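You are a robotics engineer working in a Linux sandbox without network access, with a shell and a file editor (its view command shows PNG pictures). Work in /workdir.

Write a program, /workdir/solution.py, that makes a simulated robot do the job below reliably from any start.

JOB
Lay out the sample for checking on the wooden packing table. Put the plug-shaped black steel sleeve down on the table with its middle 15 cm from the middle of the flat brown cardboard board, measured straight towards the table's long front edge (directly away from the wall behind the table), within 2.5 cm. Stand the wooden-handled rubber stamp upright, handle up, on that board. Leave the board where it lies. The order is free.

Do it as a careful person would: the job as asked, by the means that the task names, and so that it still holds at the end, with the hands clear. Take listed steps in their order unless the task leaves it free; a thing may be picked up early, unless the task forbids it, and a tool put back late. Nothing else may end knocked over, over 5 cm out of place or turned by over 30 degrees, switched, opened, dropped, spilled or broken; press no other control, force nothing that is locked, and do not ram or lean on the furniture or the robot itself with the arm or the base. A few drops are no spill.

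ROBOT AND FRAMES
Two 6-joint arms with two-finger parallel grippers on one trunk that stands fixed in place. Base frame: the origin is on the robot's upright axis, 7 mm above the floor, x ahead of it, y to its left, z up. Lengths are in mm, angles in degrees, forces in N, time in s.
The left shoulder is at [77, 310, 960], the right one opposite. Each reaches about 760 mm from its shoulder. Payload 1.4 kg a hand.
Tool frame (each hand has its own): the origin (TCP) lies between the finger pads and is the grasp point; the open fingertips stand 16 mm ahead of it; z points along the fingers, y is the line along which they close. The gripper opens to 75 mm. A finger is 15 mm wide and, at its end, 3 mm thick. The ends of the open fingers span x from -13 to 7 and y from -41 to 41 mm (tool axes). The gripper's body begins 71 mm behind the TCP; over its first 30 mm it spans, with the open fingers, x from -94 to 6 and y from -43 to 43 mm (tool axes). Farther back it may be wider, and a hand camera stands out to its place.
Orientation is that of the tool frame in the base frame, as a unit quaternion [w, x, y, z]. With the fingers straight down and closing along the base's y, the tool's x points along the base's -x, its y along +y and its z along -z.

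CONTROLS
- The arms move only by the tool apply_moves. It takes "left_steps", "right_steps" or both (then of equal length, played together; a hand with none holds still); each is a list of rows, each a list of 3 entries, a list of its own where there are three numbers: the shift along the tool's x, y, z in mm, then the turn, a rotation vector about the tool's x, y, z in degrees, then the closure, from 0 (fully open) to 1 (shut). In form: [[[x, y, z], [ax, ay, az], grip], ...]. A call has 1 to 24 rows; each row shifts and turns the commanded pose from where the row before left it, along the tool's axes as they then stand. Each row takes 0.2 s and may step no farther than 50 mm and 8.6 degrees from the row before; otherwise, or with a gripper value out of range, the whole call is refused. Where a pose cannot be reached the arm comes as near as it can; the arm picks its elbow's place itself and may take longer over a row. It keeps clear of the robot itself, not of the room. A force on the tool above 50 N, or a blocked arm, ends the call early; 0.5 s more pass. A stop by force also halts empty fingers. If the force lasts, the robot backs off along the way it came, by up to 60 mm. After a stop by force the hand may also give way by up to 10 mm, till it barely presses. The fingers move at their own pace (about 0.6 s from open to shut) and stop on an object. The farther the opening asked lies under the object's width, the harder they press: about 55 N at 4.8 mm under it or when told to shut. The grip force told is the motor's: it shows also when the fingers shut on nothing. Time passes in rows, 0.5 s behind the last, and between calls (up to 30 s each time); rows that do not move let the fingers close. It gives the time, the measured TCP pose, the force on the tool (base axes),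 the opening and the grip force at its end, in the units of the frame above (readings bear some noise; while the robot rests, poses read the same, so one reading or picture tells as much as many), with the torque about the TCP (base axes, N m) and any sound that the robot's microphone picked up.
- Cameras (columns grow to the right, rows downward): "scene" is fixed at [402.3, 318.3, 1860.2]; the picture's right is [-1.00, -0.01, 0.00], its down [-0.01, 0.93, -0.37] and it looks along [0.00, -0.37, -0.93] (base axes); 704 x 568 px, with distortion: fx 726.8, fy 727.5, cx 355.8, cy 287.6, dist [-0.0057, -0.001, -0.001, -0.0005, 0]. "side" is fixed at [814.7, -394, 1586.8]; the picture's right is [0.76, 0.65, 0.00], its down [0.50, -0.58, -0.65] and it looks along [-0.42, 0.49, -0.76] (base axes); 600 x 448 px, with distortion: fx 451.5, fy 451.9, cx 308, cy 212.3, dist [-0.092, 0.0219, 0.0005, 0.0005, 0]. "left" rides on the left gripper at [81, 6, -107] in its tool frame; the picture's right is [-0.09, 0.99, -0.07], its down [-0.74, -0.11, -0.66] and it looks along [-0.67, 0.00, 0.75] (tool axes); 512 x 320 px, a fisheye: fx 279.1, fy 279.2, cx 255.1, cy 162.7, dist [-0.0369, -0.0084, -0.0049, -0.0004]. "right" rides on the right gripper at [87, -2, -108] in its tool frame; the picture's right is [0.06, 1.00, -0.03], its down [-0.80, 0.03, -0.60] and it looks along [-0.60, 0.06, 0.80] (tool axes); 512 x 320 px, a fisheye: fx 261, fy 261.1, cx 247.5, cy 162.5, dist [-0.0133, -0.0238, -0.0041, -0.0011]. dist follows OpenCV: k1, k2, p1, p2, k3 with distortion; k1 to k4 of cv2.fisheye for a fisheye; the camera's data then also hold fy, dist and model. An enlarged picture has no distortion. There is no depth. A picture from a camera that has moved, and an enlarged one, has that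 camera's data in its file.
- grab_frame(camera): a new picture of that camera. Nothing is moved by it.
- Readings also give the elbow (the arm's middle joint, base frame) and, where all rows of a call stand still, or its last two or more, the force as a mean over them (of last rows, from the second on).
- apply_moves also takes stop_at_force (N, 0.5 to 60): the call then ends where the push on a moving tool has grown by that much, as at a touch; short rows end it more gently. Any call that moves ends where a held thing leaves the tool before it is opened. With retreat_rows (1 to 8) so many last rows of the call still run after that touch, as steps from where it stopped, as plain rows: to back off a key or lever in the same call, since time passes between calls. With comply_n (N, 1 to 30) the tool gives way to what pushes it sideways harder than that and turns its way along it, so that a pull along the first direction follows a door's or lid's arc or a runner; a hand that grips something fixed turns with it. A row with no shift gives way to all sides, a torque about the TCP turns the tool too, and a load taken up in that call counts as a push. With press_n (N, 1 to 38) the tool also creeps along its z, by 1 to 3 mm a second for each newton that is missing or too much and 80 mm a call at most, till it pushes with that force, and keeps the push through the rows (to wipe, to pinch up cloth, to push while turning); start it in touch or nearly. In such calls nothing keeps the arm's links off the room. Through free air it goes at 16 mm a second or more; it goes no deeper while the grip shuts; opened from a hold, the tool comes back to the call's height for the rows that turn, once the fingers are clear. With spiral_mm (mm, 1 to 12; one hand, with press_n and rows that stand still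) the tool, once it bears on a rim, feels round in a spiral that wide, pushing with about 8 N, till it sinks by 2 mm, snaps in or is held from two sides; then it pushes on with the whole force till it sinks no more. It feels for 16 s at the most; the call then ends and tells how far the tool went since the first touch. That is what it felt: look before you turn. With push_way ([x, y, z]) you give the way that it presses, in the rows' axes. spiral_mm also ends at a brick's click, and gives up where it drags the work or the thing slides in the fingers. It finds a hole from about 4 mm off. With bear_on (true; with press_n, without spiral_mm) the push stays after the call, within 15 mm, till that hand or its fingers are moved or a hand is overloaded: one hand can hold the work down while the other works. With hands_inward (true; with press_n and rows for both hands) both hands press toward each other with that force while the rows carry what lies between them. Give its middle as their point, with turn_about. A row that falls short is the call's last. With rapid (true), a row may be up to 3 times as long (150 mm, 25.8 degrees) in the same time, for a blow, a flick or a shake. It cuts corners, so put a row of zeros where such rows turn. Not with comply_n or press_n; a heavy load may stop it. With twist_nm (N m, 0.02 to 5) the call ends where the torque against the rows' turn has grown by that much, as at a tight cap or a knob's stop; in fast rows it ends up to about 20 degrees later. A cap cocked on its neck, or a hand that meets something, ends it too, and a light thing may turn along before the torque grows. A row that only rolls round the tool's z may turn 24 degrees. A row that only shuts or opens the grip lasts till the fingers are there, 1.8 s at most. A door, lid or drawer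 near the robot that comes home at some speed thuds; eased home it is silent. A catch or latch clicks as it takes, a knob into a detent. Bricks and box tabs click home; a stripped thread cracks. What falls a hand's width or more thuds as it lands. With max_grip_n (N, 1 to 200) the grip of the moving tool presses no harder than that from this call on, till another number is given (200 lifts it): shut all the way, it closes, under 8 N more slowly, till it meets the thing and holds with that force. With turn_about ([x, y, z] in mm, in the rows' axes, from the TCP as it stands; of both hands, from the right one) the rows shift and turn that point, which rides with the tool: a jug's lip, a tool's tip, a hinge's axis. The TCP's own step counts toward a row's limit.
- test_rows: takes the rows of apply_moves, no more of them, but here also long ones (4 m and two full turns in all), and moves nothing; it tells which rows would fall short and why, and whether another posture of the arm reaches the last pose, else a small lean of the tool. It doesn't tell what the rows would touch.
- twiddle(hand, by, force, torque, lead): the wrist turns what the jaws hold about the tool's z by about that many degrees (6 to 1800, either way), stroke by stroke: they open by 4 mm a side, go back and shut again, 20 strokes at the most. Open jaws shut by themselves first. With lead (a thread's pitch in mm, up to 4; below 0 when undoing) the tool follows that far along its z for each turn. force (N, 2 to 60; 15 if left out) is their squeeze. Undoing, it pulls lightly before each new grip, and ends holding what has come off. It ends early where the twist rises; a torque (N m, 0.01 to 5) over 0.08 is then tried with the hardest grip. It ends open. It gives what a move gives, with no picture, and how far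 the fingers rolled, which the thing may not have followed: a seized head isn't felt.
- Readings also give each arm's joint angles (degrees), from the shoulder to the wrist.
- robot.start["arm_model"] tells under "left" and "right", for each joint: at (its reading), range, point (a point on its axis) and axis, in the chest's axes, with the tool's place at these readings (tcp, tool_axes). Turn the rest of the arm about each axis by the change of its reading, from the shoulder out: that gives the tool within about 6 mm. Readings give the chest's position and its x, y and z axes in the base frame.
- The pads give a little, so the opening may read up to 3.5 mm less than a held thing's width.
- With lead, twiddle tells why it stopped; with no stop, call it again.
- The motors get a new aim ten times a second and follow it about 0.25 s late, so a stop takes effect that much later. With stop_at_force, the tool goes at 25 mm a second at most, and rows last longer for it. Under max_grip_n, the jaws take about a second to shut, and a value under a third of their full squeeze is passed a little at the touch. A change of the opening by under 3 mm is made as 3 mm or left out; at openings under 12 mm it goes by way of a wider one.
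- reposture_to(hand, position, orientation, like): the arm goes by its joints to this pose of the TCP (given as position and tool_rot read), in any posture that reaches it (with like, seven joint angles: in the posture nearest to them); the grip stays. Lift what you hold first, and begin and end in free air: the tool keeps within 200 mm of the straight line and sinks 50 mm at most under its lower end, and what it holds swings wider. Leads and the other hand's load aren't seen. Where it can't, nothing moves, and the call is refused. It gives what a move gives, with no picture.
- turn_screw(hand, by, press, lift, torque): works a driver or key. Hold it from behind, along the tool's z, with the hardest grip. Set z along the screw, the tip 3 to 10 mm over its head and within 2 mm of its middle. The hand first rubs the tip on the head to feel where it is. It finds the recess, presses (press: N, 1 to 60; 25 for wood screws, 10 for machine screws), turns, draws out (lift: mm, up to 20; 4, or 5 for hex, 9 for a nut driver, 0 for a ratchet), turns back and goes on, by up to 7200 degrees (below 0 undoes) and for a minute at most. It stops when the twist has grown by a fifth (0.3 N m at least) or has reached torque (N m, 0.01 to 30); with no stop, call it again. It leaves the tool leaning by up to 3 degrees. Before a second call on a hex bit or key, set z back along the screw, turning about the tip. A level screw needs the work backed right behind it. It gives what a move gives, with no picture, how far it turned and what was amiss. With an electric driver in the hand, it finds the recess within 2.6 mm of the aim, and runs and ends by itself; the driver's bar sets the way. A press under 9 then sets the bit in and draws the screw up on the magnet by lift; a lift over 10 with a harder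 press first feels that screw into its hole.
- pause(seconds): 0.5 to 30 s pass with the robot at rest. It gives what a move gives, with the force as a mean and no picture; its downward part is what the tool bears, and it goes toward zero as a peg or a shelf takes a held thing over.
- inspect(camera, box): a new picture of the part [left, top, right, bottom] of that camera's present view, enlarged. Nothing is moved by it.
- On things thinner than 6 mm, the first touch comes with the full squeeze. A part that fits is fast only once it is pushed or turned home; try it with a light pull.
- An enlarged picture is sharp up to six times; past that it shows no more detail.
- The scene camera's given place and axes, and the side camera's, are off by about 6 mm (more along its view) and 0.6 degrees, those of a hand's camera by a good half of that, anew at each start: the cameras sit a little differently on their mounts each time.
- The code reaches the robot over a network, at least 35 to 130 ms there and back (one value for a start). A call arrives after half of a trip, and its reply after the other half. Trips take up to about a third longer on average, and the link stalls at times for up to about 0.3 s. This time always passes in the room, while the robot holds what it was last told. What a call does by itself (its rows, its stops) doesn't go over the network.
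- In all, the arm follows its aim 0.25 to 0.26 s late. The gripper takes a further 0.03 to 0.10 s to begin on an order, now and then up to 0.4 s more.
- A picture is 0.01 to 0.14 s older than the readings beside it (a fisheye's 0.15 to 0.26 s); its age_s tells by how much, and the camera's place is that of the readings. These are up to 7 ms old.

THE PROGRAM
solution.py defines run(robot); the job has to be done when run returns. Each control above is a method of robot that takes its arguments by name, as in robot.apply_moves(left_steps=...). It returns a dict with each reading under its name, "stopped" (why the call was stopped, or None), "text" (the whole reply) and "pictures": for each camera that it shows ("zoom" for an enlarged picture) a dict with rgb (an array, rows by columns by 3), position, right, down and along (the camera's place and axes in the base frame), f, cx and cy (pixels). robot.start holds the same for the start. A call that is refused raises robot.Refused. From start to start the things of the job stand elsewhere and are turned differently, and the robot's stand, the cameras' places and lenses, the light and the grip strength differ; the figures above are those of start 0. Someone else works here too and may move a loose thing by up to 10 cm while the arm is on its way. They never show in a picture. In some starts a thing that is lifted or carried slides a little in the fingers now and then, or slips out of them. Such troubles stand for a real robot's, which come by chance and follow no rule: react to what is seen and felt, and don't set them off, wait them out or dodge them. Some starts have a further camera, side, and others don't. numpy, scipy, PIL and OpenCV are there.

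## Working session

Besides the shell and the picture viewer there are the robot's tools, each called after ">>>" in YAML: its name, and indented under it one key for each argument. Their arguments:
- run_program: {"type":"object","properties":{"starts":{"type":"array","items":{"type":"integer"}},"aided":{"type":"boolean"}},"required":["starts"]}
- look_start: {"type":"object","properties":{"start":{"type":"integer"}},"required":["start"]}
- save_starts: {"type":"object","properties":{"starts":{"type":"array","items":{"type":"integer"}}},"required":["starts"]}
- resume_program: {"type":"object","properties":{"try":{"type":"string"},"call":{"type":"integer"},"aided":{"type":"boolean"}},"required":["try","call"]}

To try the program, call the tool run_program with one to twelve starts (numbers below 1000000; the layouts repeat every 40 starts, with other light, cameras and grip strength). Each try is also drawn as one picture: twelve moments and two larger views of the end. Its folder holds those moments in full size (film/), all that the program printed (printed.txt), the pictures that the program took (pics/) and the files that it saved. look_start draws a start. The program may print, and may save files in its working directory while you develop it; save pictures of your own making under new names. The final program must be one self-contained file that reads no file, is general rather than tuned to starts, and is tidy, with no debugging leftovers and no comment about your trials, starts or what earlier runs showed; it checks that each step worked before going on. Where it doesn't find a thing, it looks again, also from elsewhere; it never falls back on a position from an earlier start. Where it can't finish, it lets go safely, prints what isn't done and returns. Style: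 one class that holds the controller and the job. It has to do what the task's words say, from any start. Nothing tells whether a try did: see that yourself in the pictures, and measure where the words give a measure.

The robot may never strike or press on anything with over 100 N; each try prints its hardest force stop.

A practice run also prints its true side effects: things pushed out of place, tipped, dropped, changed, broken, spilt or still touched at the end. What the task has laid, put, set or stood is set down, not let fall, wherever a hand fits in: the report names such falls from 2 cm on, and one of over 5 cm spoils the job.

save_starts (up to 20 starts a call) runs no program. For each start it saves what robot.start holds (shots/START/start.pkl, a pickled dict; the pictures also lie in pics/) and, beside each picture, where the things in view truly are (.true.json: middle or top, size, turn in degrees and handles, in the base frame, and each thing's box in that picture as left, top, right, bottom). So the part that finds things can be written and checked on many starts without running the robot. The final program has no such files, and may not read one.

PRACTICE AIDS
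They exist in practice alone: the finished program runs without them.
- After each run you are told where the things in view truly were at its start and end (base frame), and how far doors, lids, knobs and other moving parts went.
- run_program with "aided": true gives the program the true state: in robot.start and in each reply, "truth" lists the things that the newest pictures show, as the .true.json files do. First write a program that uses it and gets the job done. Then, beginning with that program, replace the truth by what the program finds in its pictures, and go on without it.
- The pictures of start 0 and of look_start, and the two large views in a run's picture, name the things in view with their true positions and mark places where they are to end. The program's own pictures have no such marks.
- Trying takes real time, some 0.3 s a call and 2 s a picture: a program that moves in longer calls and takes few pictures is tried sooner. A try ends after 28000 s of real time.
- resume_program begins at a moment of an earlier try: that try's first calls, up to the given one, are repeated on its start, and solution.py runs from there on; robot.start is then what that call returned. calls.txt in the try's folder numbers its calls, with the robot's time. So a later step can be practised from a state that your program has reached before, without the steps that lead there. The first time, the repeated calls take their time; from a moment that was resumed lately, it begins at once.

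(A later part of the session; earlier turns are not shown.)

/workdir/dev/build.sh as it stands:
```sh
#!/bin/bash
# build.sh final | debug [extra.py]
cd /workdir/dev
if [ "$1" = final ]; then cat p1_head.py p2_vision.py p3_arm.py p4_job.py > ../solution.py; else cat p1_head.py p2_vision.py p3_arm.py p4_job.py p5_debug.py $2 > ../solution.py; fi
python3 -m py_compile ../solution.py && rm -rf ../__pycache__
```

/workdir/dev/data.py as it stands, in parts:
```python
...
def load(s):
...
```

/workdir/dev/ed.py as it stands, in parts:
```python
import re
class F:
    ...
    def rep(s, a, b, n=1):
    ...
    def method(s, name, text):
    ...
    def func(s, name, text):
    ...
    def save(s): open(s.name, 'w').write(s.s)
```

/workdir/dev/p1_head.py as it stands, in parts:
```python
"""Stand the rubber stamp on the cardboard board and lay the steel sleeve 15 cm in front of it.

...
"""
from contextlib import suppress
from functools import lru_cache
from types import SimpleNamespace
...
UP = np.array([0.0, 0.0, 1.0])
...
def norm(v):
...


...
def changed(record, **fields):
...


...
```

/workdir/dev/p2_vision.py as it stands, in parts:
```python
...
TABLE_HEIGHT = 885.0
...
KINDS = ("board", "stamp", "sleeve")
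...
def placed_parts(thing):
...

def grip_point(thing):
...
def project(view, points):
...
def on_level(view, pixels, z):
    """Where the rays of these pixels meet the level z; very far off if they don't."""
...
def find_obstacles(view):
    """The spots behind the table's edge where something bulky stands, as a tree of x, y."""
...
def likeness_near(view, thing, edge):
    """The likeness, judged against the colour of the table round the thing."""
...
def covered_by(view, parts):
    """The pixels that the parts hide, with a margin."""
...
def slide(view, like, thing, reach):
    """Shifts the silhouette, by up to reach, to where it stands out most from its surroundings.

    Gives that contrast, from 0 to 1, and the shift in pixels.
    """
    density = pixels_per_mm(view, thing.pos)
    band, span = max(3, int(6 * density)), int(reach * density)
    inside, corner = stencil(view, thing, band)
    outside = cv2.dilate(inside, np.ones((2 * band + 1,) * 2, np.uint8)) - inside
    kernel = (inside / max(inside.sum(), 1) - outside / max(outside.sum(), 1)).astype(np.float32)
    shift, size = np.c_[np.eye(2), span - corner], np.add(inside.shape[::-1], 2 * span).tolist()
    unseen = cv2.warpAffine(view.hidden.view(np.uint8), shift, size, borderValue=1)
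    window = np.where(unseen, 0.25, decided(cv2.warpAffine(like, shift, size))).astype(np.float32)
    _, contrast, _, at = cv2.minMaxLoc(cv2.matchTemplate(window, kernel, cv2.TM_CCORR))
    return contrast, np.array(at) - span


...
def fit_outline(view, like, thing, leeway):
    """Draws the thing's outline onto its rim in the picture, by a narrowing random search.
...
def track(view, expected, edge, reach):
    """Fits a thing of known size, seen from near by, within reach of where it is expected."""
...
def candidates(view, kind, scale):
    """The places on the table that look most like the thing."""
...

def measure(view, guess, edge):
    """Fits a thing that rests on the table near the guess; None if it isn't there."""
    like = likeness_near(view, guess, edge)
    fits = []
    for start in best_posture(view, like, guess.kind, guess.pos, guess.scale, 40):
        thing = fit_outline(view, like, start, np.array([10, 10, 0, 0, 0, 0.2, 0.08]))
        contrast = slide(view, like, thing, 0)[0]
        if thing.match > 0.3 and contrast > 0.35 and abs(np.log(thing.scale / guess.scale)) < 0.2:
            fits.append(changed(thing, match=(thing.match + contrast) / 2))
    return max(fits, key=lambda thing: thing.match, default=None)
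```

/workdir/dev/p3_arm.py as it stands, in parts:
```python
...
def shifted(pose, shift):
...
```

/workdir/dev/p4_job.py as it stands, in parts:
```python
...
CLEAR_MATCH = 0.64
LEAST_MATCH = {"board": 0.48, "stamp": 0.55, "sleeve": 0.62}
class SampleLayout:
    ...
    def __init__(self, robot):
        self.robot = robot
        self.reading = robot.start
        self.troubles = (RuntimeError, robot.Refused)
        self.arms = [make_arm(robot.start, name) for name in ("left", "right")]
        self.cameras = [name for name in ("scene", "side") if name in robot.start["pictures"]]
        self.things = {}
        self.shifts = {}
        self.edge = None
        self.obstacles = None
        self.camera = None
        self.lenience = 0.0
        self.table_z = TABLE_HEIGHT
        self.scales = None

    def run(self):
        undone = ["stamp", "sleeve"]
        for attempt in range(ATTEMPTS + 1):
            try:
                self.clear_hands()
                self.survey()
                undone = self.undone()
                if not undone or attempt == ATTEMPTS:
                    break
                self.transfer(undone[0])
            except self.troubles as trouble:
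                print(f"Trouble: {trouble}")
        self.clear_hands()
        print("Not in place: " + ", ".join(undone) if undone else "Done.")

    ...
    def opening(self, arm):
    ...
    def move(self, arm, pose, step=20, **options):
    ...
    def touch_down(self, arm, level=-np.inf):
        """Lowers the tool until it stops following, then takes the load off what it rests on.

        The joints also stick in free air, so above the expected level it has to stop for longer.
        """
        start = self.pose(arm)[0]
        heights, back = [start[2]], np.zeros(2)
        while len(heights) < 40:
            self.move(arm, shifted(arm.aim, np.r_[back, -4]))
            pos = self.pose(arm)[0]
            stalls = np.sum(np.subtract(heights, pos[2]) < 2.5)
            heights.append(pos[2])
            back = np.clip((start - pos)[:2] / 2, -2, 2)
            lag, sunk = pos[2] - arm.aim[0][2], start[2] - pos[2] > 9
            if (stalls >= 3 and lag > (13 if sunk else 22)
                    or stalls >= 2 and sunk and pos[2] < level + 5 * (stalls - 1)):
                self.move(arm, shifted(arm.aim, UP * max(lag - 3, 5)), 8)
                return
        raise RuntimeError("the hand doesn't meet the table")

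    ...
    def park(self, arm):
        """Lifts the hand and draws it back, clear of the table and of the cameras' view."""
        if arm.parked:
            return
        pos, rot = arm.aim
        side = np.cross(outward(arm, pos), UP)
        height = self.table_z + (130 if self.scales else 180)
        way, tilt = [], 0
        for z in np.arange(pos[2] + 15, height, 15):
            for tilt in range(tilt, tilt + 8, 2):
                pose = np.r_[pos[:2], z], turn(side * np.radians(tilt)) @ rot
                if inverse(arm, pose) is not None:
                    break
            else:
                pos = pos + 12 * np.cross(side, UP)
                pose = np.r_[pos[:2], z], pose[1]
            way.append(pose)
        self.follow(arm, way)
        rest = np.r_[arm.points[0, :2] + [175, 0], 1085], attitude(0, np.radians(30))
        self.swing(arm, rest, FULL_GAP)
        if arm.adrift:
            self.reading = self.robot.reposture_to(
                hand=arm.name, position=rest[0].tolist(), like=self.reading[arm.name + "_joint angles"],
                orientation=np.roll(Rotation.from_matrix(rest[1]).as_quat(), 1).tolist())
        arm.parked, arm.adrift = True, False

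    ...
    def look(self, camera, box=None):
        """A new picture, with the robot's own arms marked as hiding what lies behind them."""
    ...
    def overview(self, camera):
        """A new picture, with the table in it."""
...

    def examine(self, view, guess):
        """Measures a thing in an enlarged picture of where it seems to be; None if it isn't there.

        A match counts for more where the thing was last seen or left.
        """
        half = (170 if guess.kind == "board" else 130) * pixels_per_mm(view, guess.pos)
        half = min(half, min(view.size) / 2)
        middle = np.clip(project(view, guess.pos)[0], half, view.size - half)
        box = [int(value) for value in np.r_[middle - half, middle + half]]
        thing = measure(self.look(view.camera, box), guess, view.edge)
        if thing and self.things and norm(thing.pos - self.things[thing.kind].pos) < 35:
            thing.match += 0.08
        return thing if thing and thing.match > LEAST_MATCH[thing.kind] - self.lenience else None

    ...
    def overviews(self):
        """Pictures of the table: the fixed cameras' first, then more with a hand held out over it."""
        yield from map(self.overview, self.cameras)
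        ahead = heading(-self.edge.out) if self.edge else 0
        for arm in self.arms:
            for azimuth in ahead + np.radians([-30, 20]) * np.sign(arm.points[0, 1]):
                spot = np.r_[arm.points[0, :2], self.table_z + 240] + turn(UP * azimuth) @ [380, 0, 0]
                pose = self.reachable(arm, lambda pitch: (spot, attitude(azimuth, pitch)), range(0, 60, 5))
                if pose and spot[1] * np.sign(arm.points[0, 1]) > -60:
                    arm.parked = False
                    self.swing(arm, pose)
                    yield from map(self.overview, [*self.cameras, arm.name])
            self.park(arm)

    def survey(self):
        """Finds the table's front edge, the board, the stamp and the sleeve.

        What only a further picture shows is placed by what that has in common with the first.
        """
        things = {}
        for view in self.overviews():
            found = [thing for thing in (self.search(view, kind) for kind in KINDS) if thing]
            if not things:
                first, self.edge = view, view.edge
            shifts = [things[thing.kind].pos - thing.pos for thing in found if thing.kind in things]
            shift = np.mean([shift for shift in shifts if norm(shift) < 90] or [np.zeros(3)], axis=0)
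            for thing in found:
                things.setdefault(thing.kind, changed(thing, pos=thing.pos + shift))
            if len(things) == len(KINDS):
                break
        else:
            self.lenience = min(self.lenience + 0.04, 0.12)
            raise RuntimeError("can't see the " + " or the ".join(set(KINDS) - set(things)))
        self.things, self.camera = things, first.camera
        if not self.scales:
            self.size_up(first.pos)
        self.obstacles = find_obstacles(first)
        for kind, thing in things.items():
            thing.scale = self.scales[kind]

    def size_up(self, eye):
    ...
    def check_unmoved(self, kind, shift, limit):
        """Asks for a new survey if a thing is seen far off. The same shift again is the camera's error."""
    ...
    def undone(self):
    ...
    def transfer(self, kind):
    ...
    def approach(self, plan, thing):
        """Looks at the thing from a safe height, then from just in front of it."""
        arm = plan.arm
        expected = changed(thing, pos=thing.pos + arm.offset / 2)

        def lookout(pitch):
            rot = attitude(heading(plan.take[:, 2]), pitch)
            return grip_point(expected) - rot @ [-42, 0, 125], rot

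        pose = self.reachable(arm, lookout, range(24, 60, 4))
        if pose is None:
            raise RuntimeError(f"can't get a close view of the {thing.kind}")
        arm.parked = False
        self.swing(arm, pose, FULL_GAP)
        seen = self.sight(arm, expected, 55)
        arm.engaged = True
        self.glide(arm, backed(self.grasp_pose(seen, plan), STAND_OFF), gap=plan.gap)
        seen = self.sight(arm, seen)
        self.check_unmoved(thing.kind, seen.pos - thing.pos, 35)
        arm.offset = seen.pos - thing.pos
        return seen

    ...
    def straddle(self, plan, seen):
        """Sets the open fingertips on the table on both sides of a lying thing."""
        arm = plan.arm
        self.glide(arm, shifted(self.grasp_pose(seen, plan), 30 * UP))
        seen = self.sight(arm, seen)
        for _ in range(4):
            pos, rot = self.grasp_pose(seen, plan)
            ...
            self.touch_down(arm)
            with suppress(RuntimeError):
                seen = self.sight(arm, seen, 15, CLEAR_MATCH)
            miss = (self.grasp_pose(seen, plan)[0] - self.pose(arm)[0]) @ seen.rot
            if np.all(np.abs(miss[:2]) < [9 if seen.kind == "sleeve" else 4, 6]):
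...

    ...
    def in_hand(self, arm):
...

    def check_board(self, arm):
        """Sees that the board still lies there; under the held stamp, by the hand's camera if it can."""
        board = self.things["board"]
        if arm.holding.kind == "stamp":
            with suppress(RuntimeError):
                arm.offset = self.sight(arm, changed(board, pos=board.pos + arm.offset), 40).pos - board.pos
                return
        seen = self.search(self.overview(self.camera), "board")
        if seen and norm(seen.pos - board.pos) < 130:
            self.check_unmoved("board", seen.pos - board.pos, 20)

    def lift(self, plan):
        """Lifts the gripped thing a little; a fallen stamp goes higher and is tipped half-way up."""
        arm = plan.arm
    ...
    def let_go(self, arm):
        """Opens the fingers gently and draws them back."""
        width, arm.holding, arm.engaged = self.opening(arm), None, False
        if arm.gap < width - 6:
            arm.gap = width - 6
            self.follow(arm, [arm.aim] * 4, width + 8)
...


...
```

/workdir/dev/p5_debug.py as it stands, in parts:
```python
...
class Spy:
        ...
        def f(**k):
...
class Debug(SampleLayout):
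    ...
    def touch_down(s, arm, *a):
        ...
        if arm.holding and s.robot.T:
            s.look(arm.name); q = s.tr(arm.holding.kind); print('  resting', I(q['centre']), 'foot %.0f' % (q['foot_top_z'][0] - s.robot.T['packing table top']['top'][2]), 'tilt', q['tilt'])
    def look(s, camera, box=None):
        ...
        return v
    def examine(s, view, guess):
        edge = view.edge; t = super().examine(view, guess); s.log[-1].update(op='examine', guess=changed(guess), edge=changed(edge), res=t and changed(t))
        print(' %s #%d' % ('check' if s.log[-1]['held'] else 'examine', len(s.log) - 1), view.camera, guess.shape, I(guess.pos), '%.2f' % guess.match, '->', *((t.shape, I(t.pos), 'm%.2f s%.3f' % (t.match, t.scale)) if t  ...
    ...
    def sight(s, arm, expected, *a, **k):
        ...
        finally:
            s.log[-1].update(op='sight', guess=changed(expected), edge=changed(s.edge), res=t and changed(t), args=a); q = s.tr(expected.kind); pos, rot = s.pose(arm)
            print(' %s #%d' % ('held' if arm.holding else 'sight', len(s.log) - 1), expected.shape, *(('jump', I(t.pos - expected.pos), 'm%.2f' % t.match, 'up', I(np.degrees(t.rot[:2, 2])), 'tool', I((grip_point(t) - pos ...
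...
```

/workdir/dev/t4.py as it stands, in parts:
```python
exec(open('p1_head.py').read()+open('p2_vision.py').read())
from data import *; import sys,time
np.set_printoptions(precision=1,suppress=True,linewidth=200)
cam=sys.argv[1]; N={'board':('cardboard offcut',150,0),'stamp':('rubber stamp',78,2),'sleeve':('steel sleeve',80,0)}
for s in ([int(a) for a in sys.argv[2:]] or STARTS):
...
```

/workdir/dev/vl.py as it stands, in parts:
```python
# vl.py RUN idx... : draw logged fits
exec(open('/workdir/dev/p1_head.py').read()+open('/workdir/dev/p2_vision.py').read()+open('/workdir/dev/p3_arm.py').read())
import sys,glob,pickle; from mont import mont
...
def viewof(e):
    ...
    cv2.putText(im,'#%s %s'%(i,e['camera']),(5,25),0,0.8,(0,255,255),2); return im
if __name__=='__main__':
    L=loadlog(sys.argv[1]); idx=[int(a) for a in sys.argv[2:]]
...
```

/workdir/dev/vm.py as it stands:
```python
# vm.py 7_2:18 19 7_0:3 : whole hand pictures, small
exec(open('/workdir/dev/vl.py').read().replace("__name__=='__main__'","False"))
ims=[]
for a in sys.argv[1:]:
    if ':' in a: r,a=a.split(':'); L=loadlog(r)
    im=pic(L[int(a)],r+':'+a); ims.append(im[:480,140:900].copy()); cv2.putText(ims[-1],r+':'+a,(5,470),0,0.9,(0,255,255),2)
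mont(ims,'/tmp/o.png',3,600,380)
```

View /tmp/o.png

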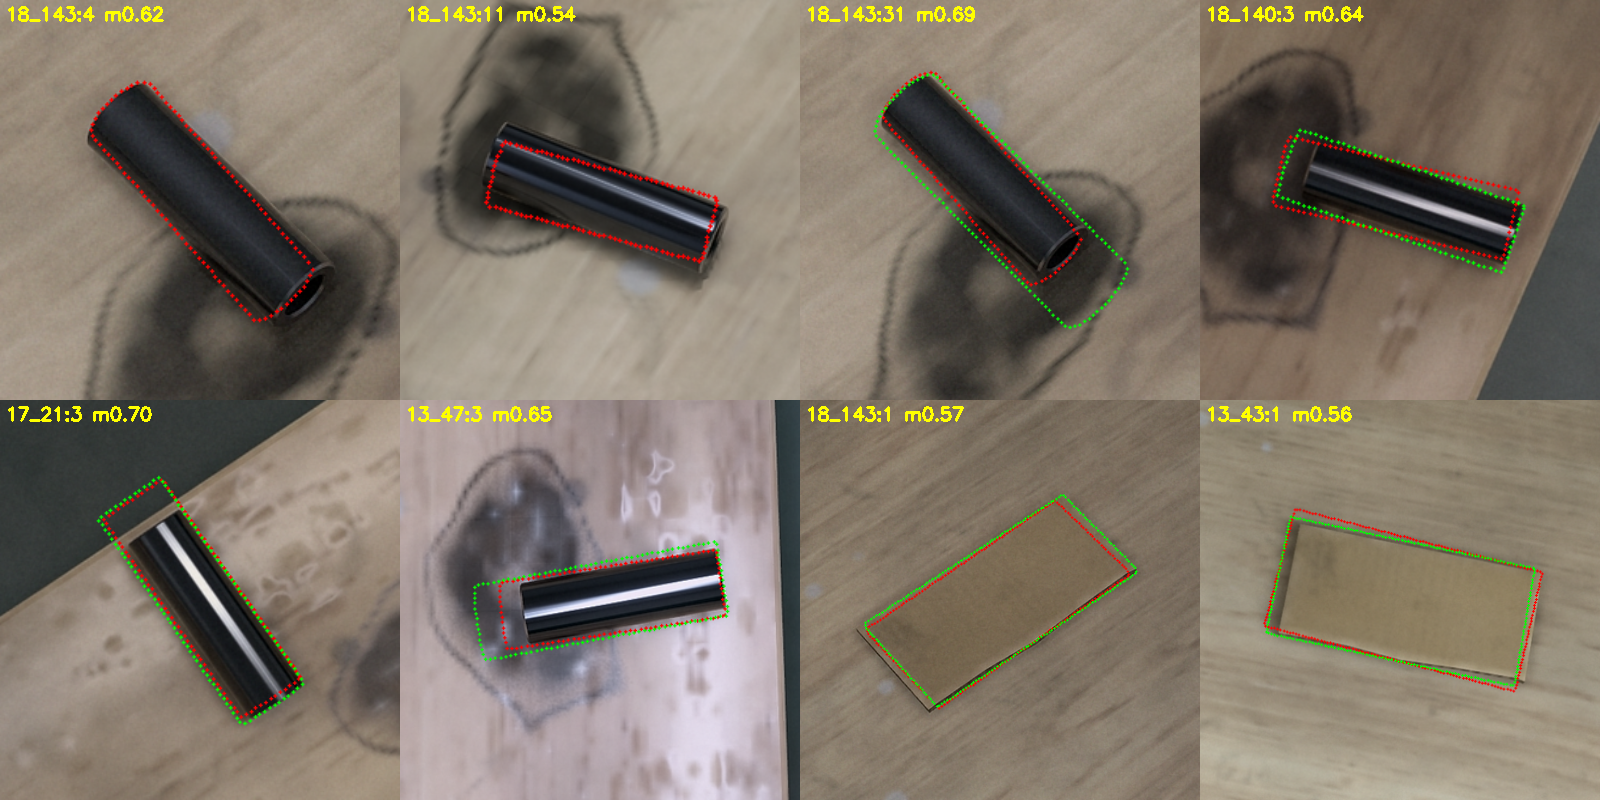

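```bash
cd /workdir/dev && nproc && cat > t20.py <<'EOF'
# match and contrast of all logged hand sightings, against truth
from vl import *
from multiprocessing import Pool
NAMES = {'board': 'cardboard offcut', 'stamp': 'rubber stamp', 'sleeve': 'steel sleeve'}
def one(f):
    L=pickle.load(open(f,'rb')); out=[]; r=f.split('/')[-2]; rng=np.random.default_rng(1)
    for i,e in enumerate(L):
        if e.get('op')!='sight' or not e['res'] or not e['truth']: continue
        v=viewof(e); t=e['res']; q=e['truth'].get(NAMES[t.kind])
        if t.kind=='board':
            h=[x for x in L[:i] if x.get('op')=='sight' and x['guess'].kind=='stamp'][-1]
            v.hidden|=covered_by(v,placed_parts(h['res'] or h['guess']))
        like=likeness_near(v,e['guess'],e['edge']); c=slide(v,like,t,0)[0]
        err=norm(t.pos-(q['centre'][:2]+q['foot_top_z'][:1]))
        out.append((r,i,t.kind,bool(e['held']) and t.kind!='board',t.match,c,err,0))
        if t.kind=='board' or (not e['held'] and rng.random()<.35):
            a=rng.uniform(0,7); g=changed(e['guess'],pos=e['guess'].pos+rng.uniform(60,110)*np.array([np.cos(a),np.sin(a),0]))
            try:
                u=track(v,g,e['edge'],(e['args'] or [25])[0]); c=slide(v,likeness_near(v,g,e['edge']),u,0)[0]
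                out.append((r,i,t.kind,False,u.match,c,norm(u.pos-t.pos),1))
            except Exception as x: print(r,i,repr(x)[:200])
    return out
if __name__=='__main__':
    fs=[f for f in sorted(glob.glob('/workdir/runs/*/log.pkl')) if int(f.split('/')[-2][:3])>=12]
    with Pool(4) as p: R=sum(p.map(one,fs),[])
    pickle.dump(R,open('/tmp/t20.pkl','wb'))
    for k in KINDS:
        for held in (False,True):
            A=np.array([x[4:6] for x in R if x[2]==k and x[3]==held and not x[7] and x[6]<45])
            if len(A): print(k,held,len(A),'true match',np.percentile(A[:,0],[0,2,10,50]),'contrast',np.percentile(A[:,1],[0,2,10,50]))
        F=[x for x in R if x[2]==k and x[6]>(15 if x[7] else 45)]
        print(' false',len(F),sorted([(round(x[4],2),round(x[5],2),int(x[6])) for x in F if x[4]>.45])[::-1][:40])
EOF
OMP_NUM_THREADS=1 timeout 560 python3 t20.py
```

```text
2
board False 40 true match [0.56 0.57 0.62 0.78] contrast [0.14 0.16 0.28 0.49]
 false 36 [(0.83, 0.16, 15), (0.63, 0.35, 60), (0.61, 0.44, 79), (0.59, 0.07, 46), (0.58, 0.01, 81), (0.58, 0.0, 169), (0.57, 0.12, 70), (0.55, 0.02, 49), (0.54, -0.01, 92), (0.53, 0.35, 76), (0.53, 0.0, 99), (0.53, -0.02, 135), (0.5, 0.41, 75), (0.5, 0.16, 61), (0.5, 0.01, 105), (0.48, 0.44, 30), (0.48, 0.0, 87), (0.48, -0.06, 73), (0.47, -0.02, 102), (0.46, 0.4, 74)]
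stamp False 151 true match [0.62 0.66 0.73 0.8 ] contrast [0.58 0.64 0.69 0.78]
stamp True 77 true match [0.68 0.71 0.74 0.81] contrast [0.49 0.53 0.6  0.69]
 false 28 [(0.64, 0.66, 56), (0.64, 0.61, 51), (0.64, 0.6, 51), (0.53, 0.53, 68), (0.52, 0.45, 67), (0.5, 0.58, 39), (0.48, 0.58, 38), (0.48, 0.45, 59), (0.45, 0.49, 40)]
sleeve False 125 true match [0.47 0.65 0.72 0.79] contrast [0.37 0.4  0.51 0.66]
sleeve True 58 true match [0.68 0.71 0.75 0.86] contrast [0.35 0.37 0.46 0.59]
 false 63 [(0.81, 0.11, 110), (0.67, 0.61, 60), (0.67, 0.57, 46), (0.62, 0.7, 57), (0.6, 0.64, 44), (0.6, 0.33, 63), (0.56, 0.64, 58), (0.56, 0.6, 40), (0.56, 0.44, 57), (0.53, 0.52, 47), (0.53, 0.36, 51), (0.47, 0.52, 52)]
```

```bash
cd /workdir/dev && cp p2_vision.py p2_vision.bak18 && cp p4_job.py p4_job.bak18 && cat > /tmp/e1.py <<'EOF'
import sys; sys.path.insert(0,'/workdir/dev')
from ed import F
f=F('p2_vision.py')
f.func('track','''
def track(view, expected, edge, reach, loose):
    """Fits a thing of known size, seen from near by, within reach of where it is expected.

    A loose thing is also sought farther off on the table, where it has to fit clearly better.
    """
    like = likeness_near(view, expected, edge)
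    point = grip_point(expected)
    pixel = project(view, point)
    across = np.linalg.svd([point - view.pos])[2][1:]
    rates = project(view, point + across) - pixel
    shifts = [np.zeros(3), np.linalg.solve(rates.T, slide(view, like, expected, reach)[1]) @ across]
    if loose:
        shift = on_level(view, pixel + slide(view, like, expected, 110)[1], point[2])[0] - point
        shifts += [shift] * bool(25 < norm(shift) < 160)
    leeway = np.array([4 + reach / 5] * 3 + [0.06, 0.06, 0.1, 0])
    best = changed(expected, match=0.0)
    for shift, margin in zip(shifts, (0, 0.02, 0.07)):
        thing = fit_outline(view, like, changed(expected, pos=expected.pos + shift), leeway)
        if thing.match > best.match + margin and slide(view, like, thing, 0)[0] > 0.13:
            best = thing
    return best
''')
f.rep('''def measure(view, guess, edge):
    """Fits a thing that rests on the table near the guess; None if it isn't there."""''','''def measure(view, guess, edge, doubt):
    """Fits a thing that rests on the table near the guess; None if it isn't there.

    doubt is the share by which the guess's scale may be off.
    """''')
f.rep("np.array([10, 10, 0, 0, 0, 0.2, 0.08])","np.array([10, 10, 0, 0, 0, 0.2, doubt])")
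f.save()
EOF
python3 /tmp/e1.py && cat > t21.py <<'EOF'
# scale ratios in the first survey of each run, and refit of the sleeve with less doubt
from vl import *
for f in sorted(glob.glob('/workdir/runs/*/log.pkl')):
    r=f.split('/')[-2]
    if int(r[:3])<12: continue
    L=pickle.load(open(f,'rb')); got={}
    for i,e in enumerate(L[:9]):
        if e.get('op')=='examine' and e['camera']=='scene':
            k=e['guess'].kind; q=e['truth'][{'board': 'cardboard offcut', 'stamp': 'rubber stamp', 'sleeve': 'steel sleeve'}[k]]
            if norm(e['guess'].pos[:2]-q['centre'][:2])<60 and k not in got: got[k]=(e,q)
    b,s,(e,q)=got['board'][0]['res'],got['stamp'][0]['res'],got['sleeve']; sc=(b.scale+s.scale)/2; v=viewof(e); o=e['res']
    ref=(b.pos[:2]-got['board'][1]['centre'][:2]+s.pos[:2]-got['stamp'][1]['centre'][:2])/2
    t=measure(v,changed(e['guess'],scale=sc),e['edge'],0.025)
    print(r,'b %.3f s %.3f'%(b.scale,s.scale),o and 'old s%.3f m%.2f'%(o.scale/sc,o.match),t and 'new s%.3f m%.2f d%.0f'%(t.scale/sc,t.match,norm(t.pos-o.pos) if o else 0))
EOF
python3 t21.py
```

```text
012_start23 b 1.072 s 1.090 old s0.992 m0.86 new s0.989 m0.85 d0
012_start24 b 1.085 s 1.094 old s0.993 m0.86 new s0.990 m0.86 d0
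012_start25 b 0.886 s 0.870 old s1.038 m0.81 new s1.031 m0.80 d0
012_start26 b 1.031 s 1.043 old s0.988 m0.91 new s0.991 m0.90 d0
012_start27 b 1.039 s 1.033 old s0.999 m0.95 new s1.000 m0.95 d0
012_start9 b 1.049 s 1.049 old s0.991 m0.88 new s0.991 m0.88 d0
013_start43 b 0.979 s 0.947 old s0.995 m0.85 new s0.995 m0.86 d0
013_start45 b 0.939 s 0.938 old s0.998 m0.90 new s0.993 m0.89 d0
013_start46 b 0.940 s 0.940 old s0.996 m0.86 new s0.993 m0.87 d0
013_start47 b 0.915 s 0.921 old s1.219 m0.65 new s0.993 m0.86 d8
013_start51 b 0.947 s 0.941 old s0.993 m0.91 new s0.991 m0.90 d0
013_start53 b 0.967 s 0.973 old s0.986 m0.90 new s0.985 m0.90 d0
013_start56 b 1.044 s 1.050 old s0.994 m0.90 new s0.997 m0.89 d0
013_start57 b 1.044 s 1.038 old s0.995 m0.93 new s0.996 m0.93 d0
016_start96 b 1.022 s 1.031 old s1.004 m0.92 new s1.003 m0.92 d0
017_start1 b 1.053 s 1.056 old s0.996 m0.89 new s0.992 m0.89 d0
017_start14 b 0.907 s 0.903 old s0.991 m0.92 new s0.990 m0.92 d0
017_start15 b 0.935 s 0.944 old s1.014 m0.89 new s1.010 m0.90 d0
017_start18 b 0.930 s 0.945 old s0.985 m0.74 new s0.985 m0.73 d0
017_start19 b 0.931 s 0.914 old s1.004 m0.94 new s1.002 m0.95 d0
017_start2 b 0.980 s 0.965 old s0.997 m0.90 new s0.996 m0.91 d0
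017_start20 b 0.907 s 0.915 old s1.001 m0.92 new s0.998 m0.94 d0
017_start21 b 0.897 s 0.902 old s1.159 m0.70 new s1.100 m0.72 d2
018_start103 b 1.077 s 1.082 old s0.990 m0.82 new s0.990 m0.80 d0
018_start140 b 0.909 s 0.917 old s1.101 m0.64 new s1.042 m0.72 d2
018_start143 b 1.034 s 1.050 None new s0.998 m0.67 d0
018_start99 b 0.959 s 0.950 old s0.983 m0.89 new s0.983 m0.88 d0
```

```bash
cd /workdir/dev && cat > /tmp/e2.py <<'EOF'
import sys; sys.path.insert(0,'/workdir/dev')
from ed import F
f=F('p4_job.py')
f.rep("        self.scales = None\n","        self.scale = 1.0\n")
f.rep("(130 if self.scales else 180)","(130 if self.things else 180)")
f.rep('''                self.transfer(undone[0])
            except self.troubles as trouble:
                print(f"Trouble: {trouble}")
''','''                self.transfer(undone[0])
                self.lenience = 0.0
            except self.troubles as trouble:
                print(f"Trouble: {trouble}")
''')
f.rep('''            if (stalls >= 3 and lag > (13 if sunk else 22)
                    or stalls >= 2 and sunk and pos[2] < level + 5 * (stalls - 1)):
                self.move(arm, shifted(arm.aim, UP * max(lag - 3, 5)), 8)
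''','''            if (stalls >= 3 and lag > (13 if sunk else 22)
                    or stalls >= 2 and sunk and arm.aim[0][2] < min(level, pos[2]) + 3):
                self.move(arm, shifted(arm.aim, UP * max(lag - 3, 0)), 8)
''')
f.rep("    def examine(self, view, guess):","    def examine(self, view, guess, doubt):")
f.rep("guess, view.edge)\n        if thing and self.things","guess, view.edge, doubt)\n        if thing and self.things")
f.method('search','''
    def search(self, view, kinds):
        """Those of the things that this view shows. The first one found gives the others' scale."""
        found = []
        for kind in kinds if view.edge and view.wood.any() else []:
            fits, scale = [], np.mean([thing.scale for thing in found] or self.scale)
            for guess in candidates(view, kind, scale)[:4]:
                thing = self.examine(view, guess, 0.02 if found else 0.08)
                if thing:
                    fits.append(thing)
                    if thing.match > LEAST_MATCH[kind] + 0.14:
                        break
            found += sorted(fits, key=lambda thing: thing.match)[-1:]
        return found
''')
f.rep("if pose and spot[1] * np.sign(arm.points[0, 1]) > -60:","if pose and spot[1] * np.sign(arm.points[0, 1]) > -60 and norm(spot[:2]) > 360:")
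f.rep("found = [thing for thing in (self.search(view, kind) for kind in KINDS) if thing]","found = self.search(view, KINDS)")
f.rep('''            self.lenience = min(self.lenience + 0.04, 0.12)
            raise RuntimeError("can't see the " + " or the ".join(set(KINDS) - set(things)))
        self.things, self.camera = things, first.camera
        if not self.scales:
            self.size_up(first.pos)
        self.obstacles = find_obstacles(first)
        for kind, thing in things.items():
            thing.scale = self.scales[kind]
''','''            raise self.lost(" or the ".join(set(KINDS) - set(things)))
        if not self.things:
            self.size_up(things.values(), first.pos)
        self.things = {kind: changed(thing, scale=self.scale) for kind, thing in things.items()}
        self.camera, self.obstacles = first.camera, find_obstacles(first)
''')
f.method('size_up','''
    def size_up(self, things, eye):
        """Reckons the things' scale and the table's height from how large the things look."""
        scale = np.median([thing.scale for thing in things])
        factor = eye[2] / (TABLE_HEIGHT * scale + eye[2] - self.table_z)
        for thing in things:
            thing.pos = eye + factor * (thing.pos - eye)
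        self.edge.point = eye + factor * (self.edge.point - eye)
        self.scale, self.table_z = factor * scale, self.edge.point[2]

    def lost(self, name):
        """The error for a thing that isn't seen. The next look accepts a slightly poorer match."""
        self.lenience = min(self.lenience + 0.04, 0.12)
        return RuntimeError(f"can't see the {name}")
''')
f.method('sight','''
    def sight(self, arm, expected, reach, loose=True):
        """Where the hand's camera sees the thing, in the frame of that arm's readings, or None.

        A thing between the fingers isn't loose; it is partly hidden, so only a clear match counts.
        """
        view = self.look(arm.name)
        if loose and arm.holding:
            view.hidden |= covered_by(view, placed_parts(self.in_hand(arm)))
        thing = track(view, expected, self.edge, reach, loose)
        if thing.match < (0.56 - self.lenience if loose else CLEAR_MATCH):
            return None
        if loose and norm((thing.pos - expected.pos)[:2]) > reach + 10:
            raise RuntimeError(f"the {thing.kind} seems to have been moved")
        return thing

    def locate(self, arm, expected, reach=25):
        """Like sight, for a thing that has to be seen before the hand goes on."""
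        thing = self.sight(arm, expected, reach)
        if thing is None:
            raise self.lost(expected.kind)
        return thing
''')
f.rep("seen = self.sight(arm, expected, 55)","seen = self.locate(arm, expected, 55)")
f.rep("seen = self.sight(arm, seen)\n","seen = self.locate(arm, seen)\n",4)
f.rep('''            with suppress(RuntimeError):
                seen = self.sight(arm, seen, 15, CLEAR_MATCH)
''','''            seen = self.sight(arm, seen, 15, loose=False) or seen
''')
f.rep('''        with suppress(RuntimeError):
            seen = self.sight(arm, self.in_hand(arm), 20, CLEAR_MATCH)
''','''        seen = self.sight(arm, self.in_hand(arm), 20, loose=False)
        if seen:
''')
f.method('check_board','''
    def check_board(self, arm):
        """Sees that the board still lies there; under the held stamp, by the hand's camera if it can."""
        board = self.things["board"]
        if arm.holding.kind == "stamp":
            seen = self.sight(arm, changed(board, pos=board.pos + arm.offset), 35)
            if seen:
                arm.offset = seen.pos - board.pos
                return
        for seen in self.search(self.overview(self.camera), ["board"]):
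            if norm(seen.pos - board.pos) < 130:
                self.check_unmoved("board", seen.pos - board.pos, 20)
''')
f.rep('''        width, arm.holding, arm.engaged = self.opening(arm), None, False
''','''        width, arm.holding, arm.engaged = self.opening(arm), None, False
        arm.offset = np.clip(arm.offset, -30, 30)
''')
f.save()
f=F('p1_head.py'); f.rep("from contextlib import suppress\n",""); f.save()
f=F('p5_debug.py')
f.rep("def examine(s, view, guess):","def examine(s, view, guess, doubt):"); f.rep("super().examine(view, guess)","super().examine(view, guess, doubt)")
f.rep("res=t and changed(t), args=a)","res=t and changed(t), args=a, kw=k)")
f.save()
EOF
python3 /tmp/e2.py && grep -n "suppress\|scales" p*.py t6.py t4.py; sed -i 's/or \[25\])\[0\]); c=slide/or [25])[0],True); c=slide/' t20.py && OMP_NUM_THREADS=1 timeout 560 python3 t20.py
```

```text
p5_debug.py:5:np.set_printoptions(precision=1, suppress=True, linewidth=200)
t4.py:3:np.set_printoptions(precision=1,suppress=True,linewidth=200)
board False 40 true match [0.56 0.57 0.62 0.78] contrast [0.14 0.16 0.28 0.49]
 false 23 [(0.84, 0.5, 15), (0.83, 0.16, 15), (0.78, 0.57, 17), (0.72, 0.21, 16), (0.65, 0.52, 19), (0.59, 0.07, 46), (0.58, 0.0, 169), (0.53, -0.02, 135), (0.47, 0.4, 21), (0.47, 0.24, 24), (0.47, -0.02, 102)]
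stamp False 151 true match [0.62 0.66 0.73 0.8 ] contrast [0.58 0.64 0.69 0.78]
stamp True 77 true match [0.68 0.71 0.74 0.81] contrast [0.49 0.53 0.6  0.69]
 false 14 [(0.64, 0.66, 56), (0.64, 0.61, 51), (0.58, 0.62, 34), (0.5, 0.58, 39), (0.48, 0.45, 59), (0.45, 0.49, 40)]
sleeve False 125 true match [0.47 0.65 0.72 0.79] contrast [0.37 0.4  0.51 0.66]
sleeve True 58 true match [0.68 0.71 0.75 0.86] contrast [0.35 0.37 0.46 0.59]
 false 43 [(0.67, 0.61, 60), (0.67, 0.57, 46), (0.67, 0.57, 25), (0.67, 0.39, 34), (0.64, 0.69, 36), (0.62, 0.7, 57), (0.61, 0.52, 26), (0.6, 0.64, 44), (0.6, 0.64, 43), (0.58, 0.6, 51), (0.57, 0.53, 23), (0.56, 0.64, 58), (0.56, 0.44, 57), (0.55, 0.55, 38), (0.54, 0.54, 37), (0.54, 0.43, 42), (0.54, 0.43, 30), (0.53, 0.52, 47), (0.53, 0.36, 51), (0.53, 0.36, 37), (0.52, 0.45, 61), (0.51, 0.55, 58), (0.51, 0.54, 30), (0.51, 0.49, 30), (0.48, 0.58, 52)]
```

```bash
cd /workdir && dev/build.sh debug x_moved.py && cd dev && timeout 500 python3 t6.py plain 0 | tail -5 | cut -c1-200
```

```text
0: r58/93 r33/36 o241 2s | 1: r54/73 l36/52 o284 2s | 2: r42/52 l36/50 o146 1s | 3: r52/68 r27/29 o281 1s | 4: r60/121 l30/36 o440 2s | 5: l56/87 l24/29 o258 2s | 6: l40/45 l15/63 o71 1s | 7: r46/65 l
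```

>>> run_program:
  starts: [103]
  aided: true

```text
start 103: the program ran to its end; ended at 164 s after 99 calls; force stops 0; side effects: none; picture: runs/019_start103/film.png
truly, at the start (base frame, mm): steel sleeve middle [325.0, -641.0, 942.0], turned 94.0 degrees; packing table top top [214.0, -858.0, 929.0], turned 179.0 degrees; rubber stamp middle [145.0, -584.0, 970.0], turned 157.0 degrees; cardboard offcut middle [131.0, -969.0, 932.0], turned -1.0 degrees; cardboard crumb middle [-27.0, -691.0, 932.0], turned 3.0 degrees; cardboard crumb middle [-69.0, -710.0, 932.0], turned 125.0 degrees; cardboard crumb middle [-110.0, -681.0, 931.0], turned 126.0 degrees; cardboard crumb middle [-152.0, -702.0, 931.0], turned 10.0 degrees; cardboard crumb middle [-172.0, -635.0, 932.0], turned 166.0 degrees; cardboard crumb middle [-181.0, -582.0, 932.0], turned 120.0 degrees
truly, at the end (base frame, mm): steel sleeve middle [325.0, -641.0, 942.0], turned 94.0 degrees; packing table top top [214.0, -858.0, 929.0], turned 179.0 degrees; rubber stamp middle [125.0, -988.0, 975.0], turned 170.0 degrees; cardboard offcut middle [131.0, -969.0, 932.0], turned -1.0 degrees
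```

```bash
cd /workdir && python3 dev/sm.py $(ls runs | tail -1 | cut -c1-3 | sed 's/^0*//')
```

```text
== 019_start103
SURVEY c9 scene dz -4 dout -0.8 | board (0 7) m0.63 | stamp (2 9) m0.95 | sleeve (2 9) m0.80 sl.err (191 180) st.err (7 387)
Trouble: FAKE belief shift stamp (-17 -71 0)
   .67 sight #5 stamp FAIL
Trouble: can't see the stamp
S m0.72 m0.95 m0.88 sl.err (191 180) st.err (5 387)
   c25 stamp right pitch 68 az -98 turn 14 cost 138 | .80 .86 .92 .90 .77(-5 1 5) H.78(-4 -0 1)f29 H.76(-7 0 5)f25 B.81(-9 -30 5) H.75(-7 0 5)f25 held #19 board FAIL T-19(-1 -1) foot 6 tilt 3
S m0.66 m0.83 m0.87 sl.err (191 180) st.err (-6 -19)
   c67 stamp None 0.2s | c67 stamp None 0.2s | c67 stamp None 0.2s | c67 stamp None 0.2s | c67 stamp None 0.2s | c67 stamp None 0.2s | c67 stamp None 0.2s | c67 stamp None 0.2s | c67 stamp None 0.2s | c67 stamp None 0.2s | c67 stamp None 0.2s | c67 stamp None 0.2s | c67 stamp None 0.2s | c67 stamp None 0.2s | c67 stamp None 0.2s | c67 stamp None 0.2s | c67 stamp None 0.2s | c67 stamp None 0.2s | c67 stamp None 0.2s | c67 stamp None 0.2s | c67 stamp None 0.2s | c67 stamp None 0.2s | c67 stamp None 0.2s | c67 stamp None 0.2s | c67 stamp None 0.2s | c67 stamp None 0.2s | c67 stamp None 0.2s | c67 stamp None 0.2s | c67 stamp None 0.2s | c67 stamp None 0.2s | c67 stamp None 0.2s |
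Trouble: no arm can take the stamp to its place
S m0.66 m0.83 m0.88 sl.err (191 180) st.err (-6 -18)
   c71 stamp None 0.2s | c71 stamp None 0.2s | c71 stamp None 0.2s | c71 stamp None 0.2s | c71 stamp None 0.2s | c71 stamp None 0.2s | c71 stamp None 0.2s | c71 stamp None 0.2s | c71 stamp None 0.2s | c71 stamp None 0.2s | c71 stamp None 0.2s | c71 stamp None 0.2s | c71 stamp None 0.2s | c71 stamp None 0.2s | c71 stamp None 0.2s | c71 stamp None 0.2s | c71 stamp None 0.2s | c71 stamp None 0.2s | c71 stamp None 0.2s | c71 stamp None 0.2s | c71 stamp None 0.2s | c71 stamp None 0.2s | c71 stamp None 0.2s | c71 stamp None 0.2s | c71 stamp None 0.2s | c71 stamp None 0.2s | c71 stamp None 0.2s | c71 stamp None 0.2s | c71 stamp None 0.2s | c71 stamp None 0.2s | c71 stamp None 0.2s |
Trouble: no arm can take the stamp to its place
S m0.66 m0.82 m0.88 sl.err (191 180) st.err (-6 -19)
   c75 stamp None 0.2s | c75 stamp None 0.2s | c75 stamp None 0.2s | c75 stamp None 0.2s | c75 stamp None 0.2s | c75 stamp None 0.2s | c75 stamp None 0.2s | c75 stamp None 0.2s | c75 stamp None 0.2s | c75 stamp None 0.2s | c75 stamp None 0.2s | c75 stamp None 0.2s | c75 stamp None 0.2s | c75 stamp None 0.2s | c75 stamp None 0.2s | c75 stamp None 0.2s | c75 stamp None 0.2s | c75 stamp None 0.2s | c75 stamp None 0.2s | c75 stamp None 0.2s | c75 stamp None 0.2s | c75 stamp None 0.2s | c75 stamp None 0.2s | c75 stamp None 0.2s | c75 stamp None 0.2s | c75 stamp None 0.2s | c75 stamp None 0.2s | c75 stamp None 0.2s | c75 stamp None 0.2s | c75 stamp None 0.2s | c75 stamp None 0.2s |
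Trouble: no arm can take the stamp to its place
S m0.66 m0.83 m0.87 sl.err (191 180) st.err (-6 -18)
   c79 stamp None 0.2s | c79 stamp None 0.2s | c79 stamp None 0.2s | c79 stamp None 0.2s | c79 stamp None 0.2s | c79 stamp None 0.2s | c79 stamp None 0.2s | c79 stamp None 0.2s | c79 stamp None 0.2s | c79 stamp None 0.2s | c79 stamp None 0.2s | c79 stamp None 0.2s | c79 stamp None 0.2s | c79 stamp None 0.2s | c79 stamp None 0.2s | c79 stamp None 0.2s | c79 stamp None 0.2s | c79 stamp None 0.2s | c79 stamp None 0.2s | c79 stamp None 0.2s | c79 stamp None 0.2s | c79 stamp None 0.2s | c79 stamp None 0.2s | c79 stamp None 0.2s | c79 stamp None 0.2s | c79 stamp None 0.2s | c79 stamp None 0.2s | c79 stamp None 0.2s | c79 stamp None 0.2s | c79 stamp None 0.2s | c79 stamp None 0.2s |
Trouble: no arm can take the stamp to its place
S m0.66 m0.83 m0.88 sl.err (191 180) st.err (-6 -19)
   c83 stamp None 0.2s | c83 stamp None 0.2s | c83 stamp None 0.2s | c83 stamp None 0.2s | c83 stamp None 0.2s | c83 stamp None 0.2s | c83 stamp None 0.2s | c83 stamp None 0.2s | c83 stamp None 0.2s | c83 stamp None 0.2s | c83 stamp None 0.2s | c83 stamp None 0.2s | c83 stamp None 0.2s | c83 stamp None 0.2s | c83 stamp None 0.2s | c83 stamp None 0.2s | c83 stamp None 0.2s | c83 stamp None 0.2s | c83 stamp None 0.2s | c83 stamp None 0.2s | c83 stamp None 0.2s | c83 stamp None 0.2s | c83 stamp None 0.2s | c83 stamp None 0.2s | c83 stamp None 0.2s | c83 stamp None 0.2s | c83 stamp None 0.2s | c83 stamp None 0.2s | c83 stamp None 0.2s | c83 stamp None 0.2s | c83 stamp None 0.2s |
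Trouble: no arm can take the stamp to its place
S m0.66 m0.83 m0.87 sl.err (191 180) st.err (-6 -18)
   c87 stamp None 0.2s | c87 stamp None 0.2s | c87 stamp None 0.2s | c87 stamp None 0.2s | c87 stamp None 0.2s | c87 stamp None 0.2s | c87 stamp None 0.2s | c87 stamp None 0.2s | c87 stamp None 0.2s | c87 stamp None 0.2s | c87 stamp None 0.2s | c87 stamp None 0.2s | c87 stamp None 0.2s | c87 stamp None 0.2s | c87 stamp None 0.2s | c87 stamp None 0.2s | c87 stamp None 0.2s | c87 stamp None 0.2s | c87 stamp None 0.2s | c87 stamp None 0.2s | c87 stamp None 0.2s | c87 stamp None 0.2s | c87 stamp None 0.2s | c87 stamp None 0.2s | c87 stamp None 0.2s | c87 stamp None 0.2s | c87 stamp None 0.2s | c87 stamp None 0.2s | c87 stamp None 0.2s | c87 stamp None 0.2s | c87 stamp None 0.2s |
Trouble: no arm can take the stamp to its place
S m0.66 m0.83 m0.88 sl.err (191 180) st.err (-6 -18)
   c91 stamp None 0.2s | c91 stamp None 0.2s | c91 stamp None 0.2s | c91 stamp None 0.2s | c91 stamp None 0.2s | c91 stamp None 0.2s | c91 stamp None 0.2s | c91 stamp None 0.2s | c91 stamp None 0.2s | c91 stamp None 0.2s | c91 stamp None 0.2s | c91 stamp None 0.2s | c91 stamp None 0.2s | c91 stamp None 0.2s | c91 stamp None 0.2s | c91 stamp None 0.2s | c91 stamp None 0.2s | c91 stamp None 0.2s | c91 stamp None 0.2s | c91 stamp None 0.2s | c91 stamp None 0.2s | c91 stamp None 0.2s | c91 stamp None 0.2s | c91 stamp None 0.2s | c91 stamp None 0.2s | c91 stamp None 0.2s | c91 stamp None 0.2s | c91 stamp None 0.2s | c91 stamp None 0.2s | c91 stamp None 0.2s | c91 stamp None 0.2s |
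Trouble: no arm can take the stamp to its place
S m0.66 m0.82 m0.88 sl.err (191 180) st.err (-6 -18)
   c95 stamp None 0.2s | c95 stamp None 0.2s | c95 stamp None 0.2s | c95 stamp None 0.2s | c95 stamp None 0.2s | c95 stamp None 0.2s | c95 stamp None 0.2s | c95 stamp None 0.2s | c95 stamp None 0.2s | c95 stamp None 0.2s | c95 stamp None 0.2s | c95 stamp None 0.2s | c95 stamp None 0.2s | c95 stamp None 0.2s | c95 stamp None 0.2s | c95 stamp None 0.2s | c95 stamp None 0.2s | c95 stamp None 0.2s | c95 stamp None 0.2s | c95 stamp None 0.2s | c95 stamp None 0.2s | c95 stamp None 0.2s | c95 stamp None 0.2s | c95 stamp None 0.2s | c95 stamp None 0.2s | c95 stamp None 0.2s | c95 stamp None 0.2s | c95 stamp None 0.2s | c95 stamp None 0.2s | c95 stamp None 0.2s | c95 stamp None 0.2s |
Trouble: no arm can take the stamp to its place
S m0.66 m0.83 m0.88 sl.err (191 180) st.err (-6 -18)
Not in place: stamp, sleeve
RESULT t 94 sleeve err 261 stamp (-6 -19) relyaw -9.0 tilt 0
```

```bash
cd /workdir && grep -E "sight|held|TOUCH|resting|check" runs/019_start103/printed.txt | cut -c1-200 | head -20; cd dev; python3 vm.py 19_103:17 19 18_103:35 17_15:12 17_18:14 17_14:14
```

```text
 sight #4 stamp jump (-4 13 -15) m0.67 up (-1 -4) tool (-32 -12 136) err (-20 -50 -19) foot 0 tilt 0
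 sight #5 stamp FAIL
 sight #10 stamp jump (-6 -35 12) m0.80 up (-1 2) tool (-79 -3 127) err (-4 -27 8) foot 0 tilt 0
 sight #11 stamp jump (-6 14 8) m0.86 up (0 5) tool (-1 -8 38) err (-10 -12 16) foot 0 tilt 0
 sight #12 stamp jump (-1 -1 0) m0.92 up (0 7) tool (-1 -1 30) err (-11 -13 16) foot 0 tilt 0
 sight #13 stamp jump (-3 -1 -0) m0.90 up (1 7) tool (0 -2 17) err (-14 -14 16) foot 0 tilt 0
 sight #14 stamp jump (-1 1 1) m0.77 up (1 3) tool (-5 1 5) err (-15 -14 17) foot 0 tilt 0
 held #15 stamp jump (1 -1 -1) m0.78 up (1 7) tool (-4 -0 1) err (-14 -15 15) foot 29 tilt 1
 held #16 stamp jump (-0 1 1) m0.76 up (-1 2) tool (-7 0 5) err (-20 -16 26) foot 25 tilt 4
 held #17 board jump (-9 -30 5) m0.81 up (0 -3) tool (65 -12 62) err (-25 -45 22) foot 0 tilt 0
 held #18 stamp jump (-0 0 0) m0.75 up (-1 2) tool (-7 0 5) err (-20 -15 26) foot 25 tilt 4
 held #19 board FAIL
 check #21 scene board (177 -960 925) 0.31 -> None
 TOUCH from 1039 dz (-17 -18 -18 -18 -18 -18 -19) lag 6 drift (-1 -1)
  resting (126 -990 977) foot 6 tilt 3
```

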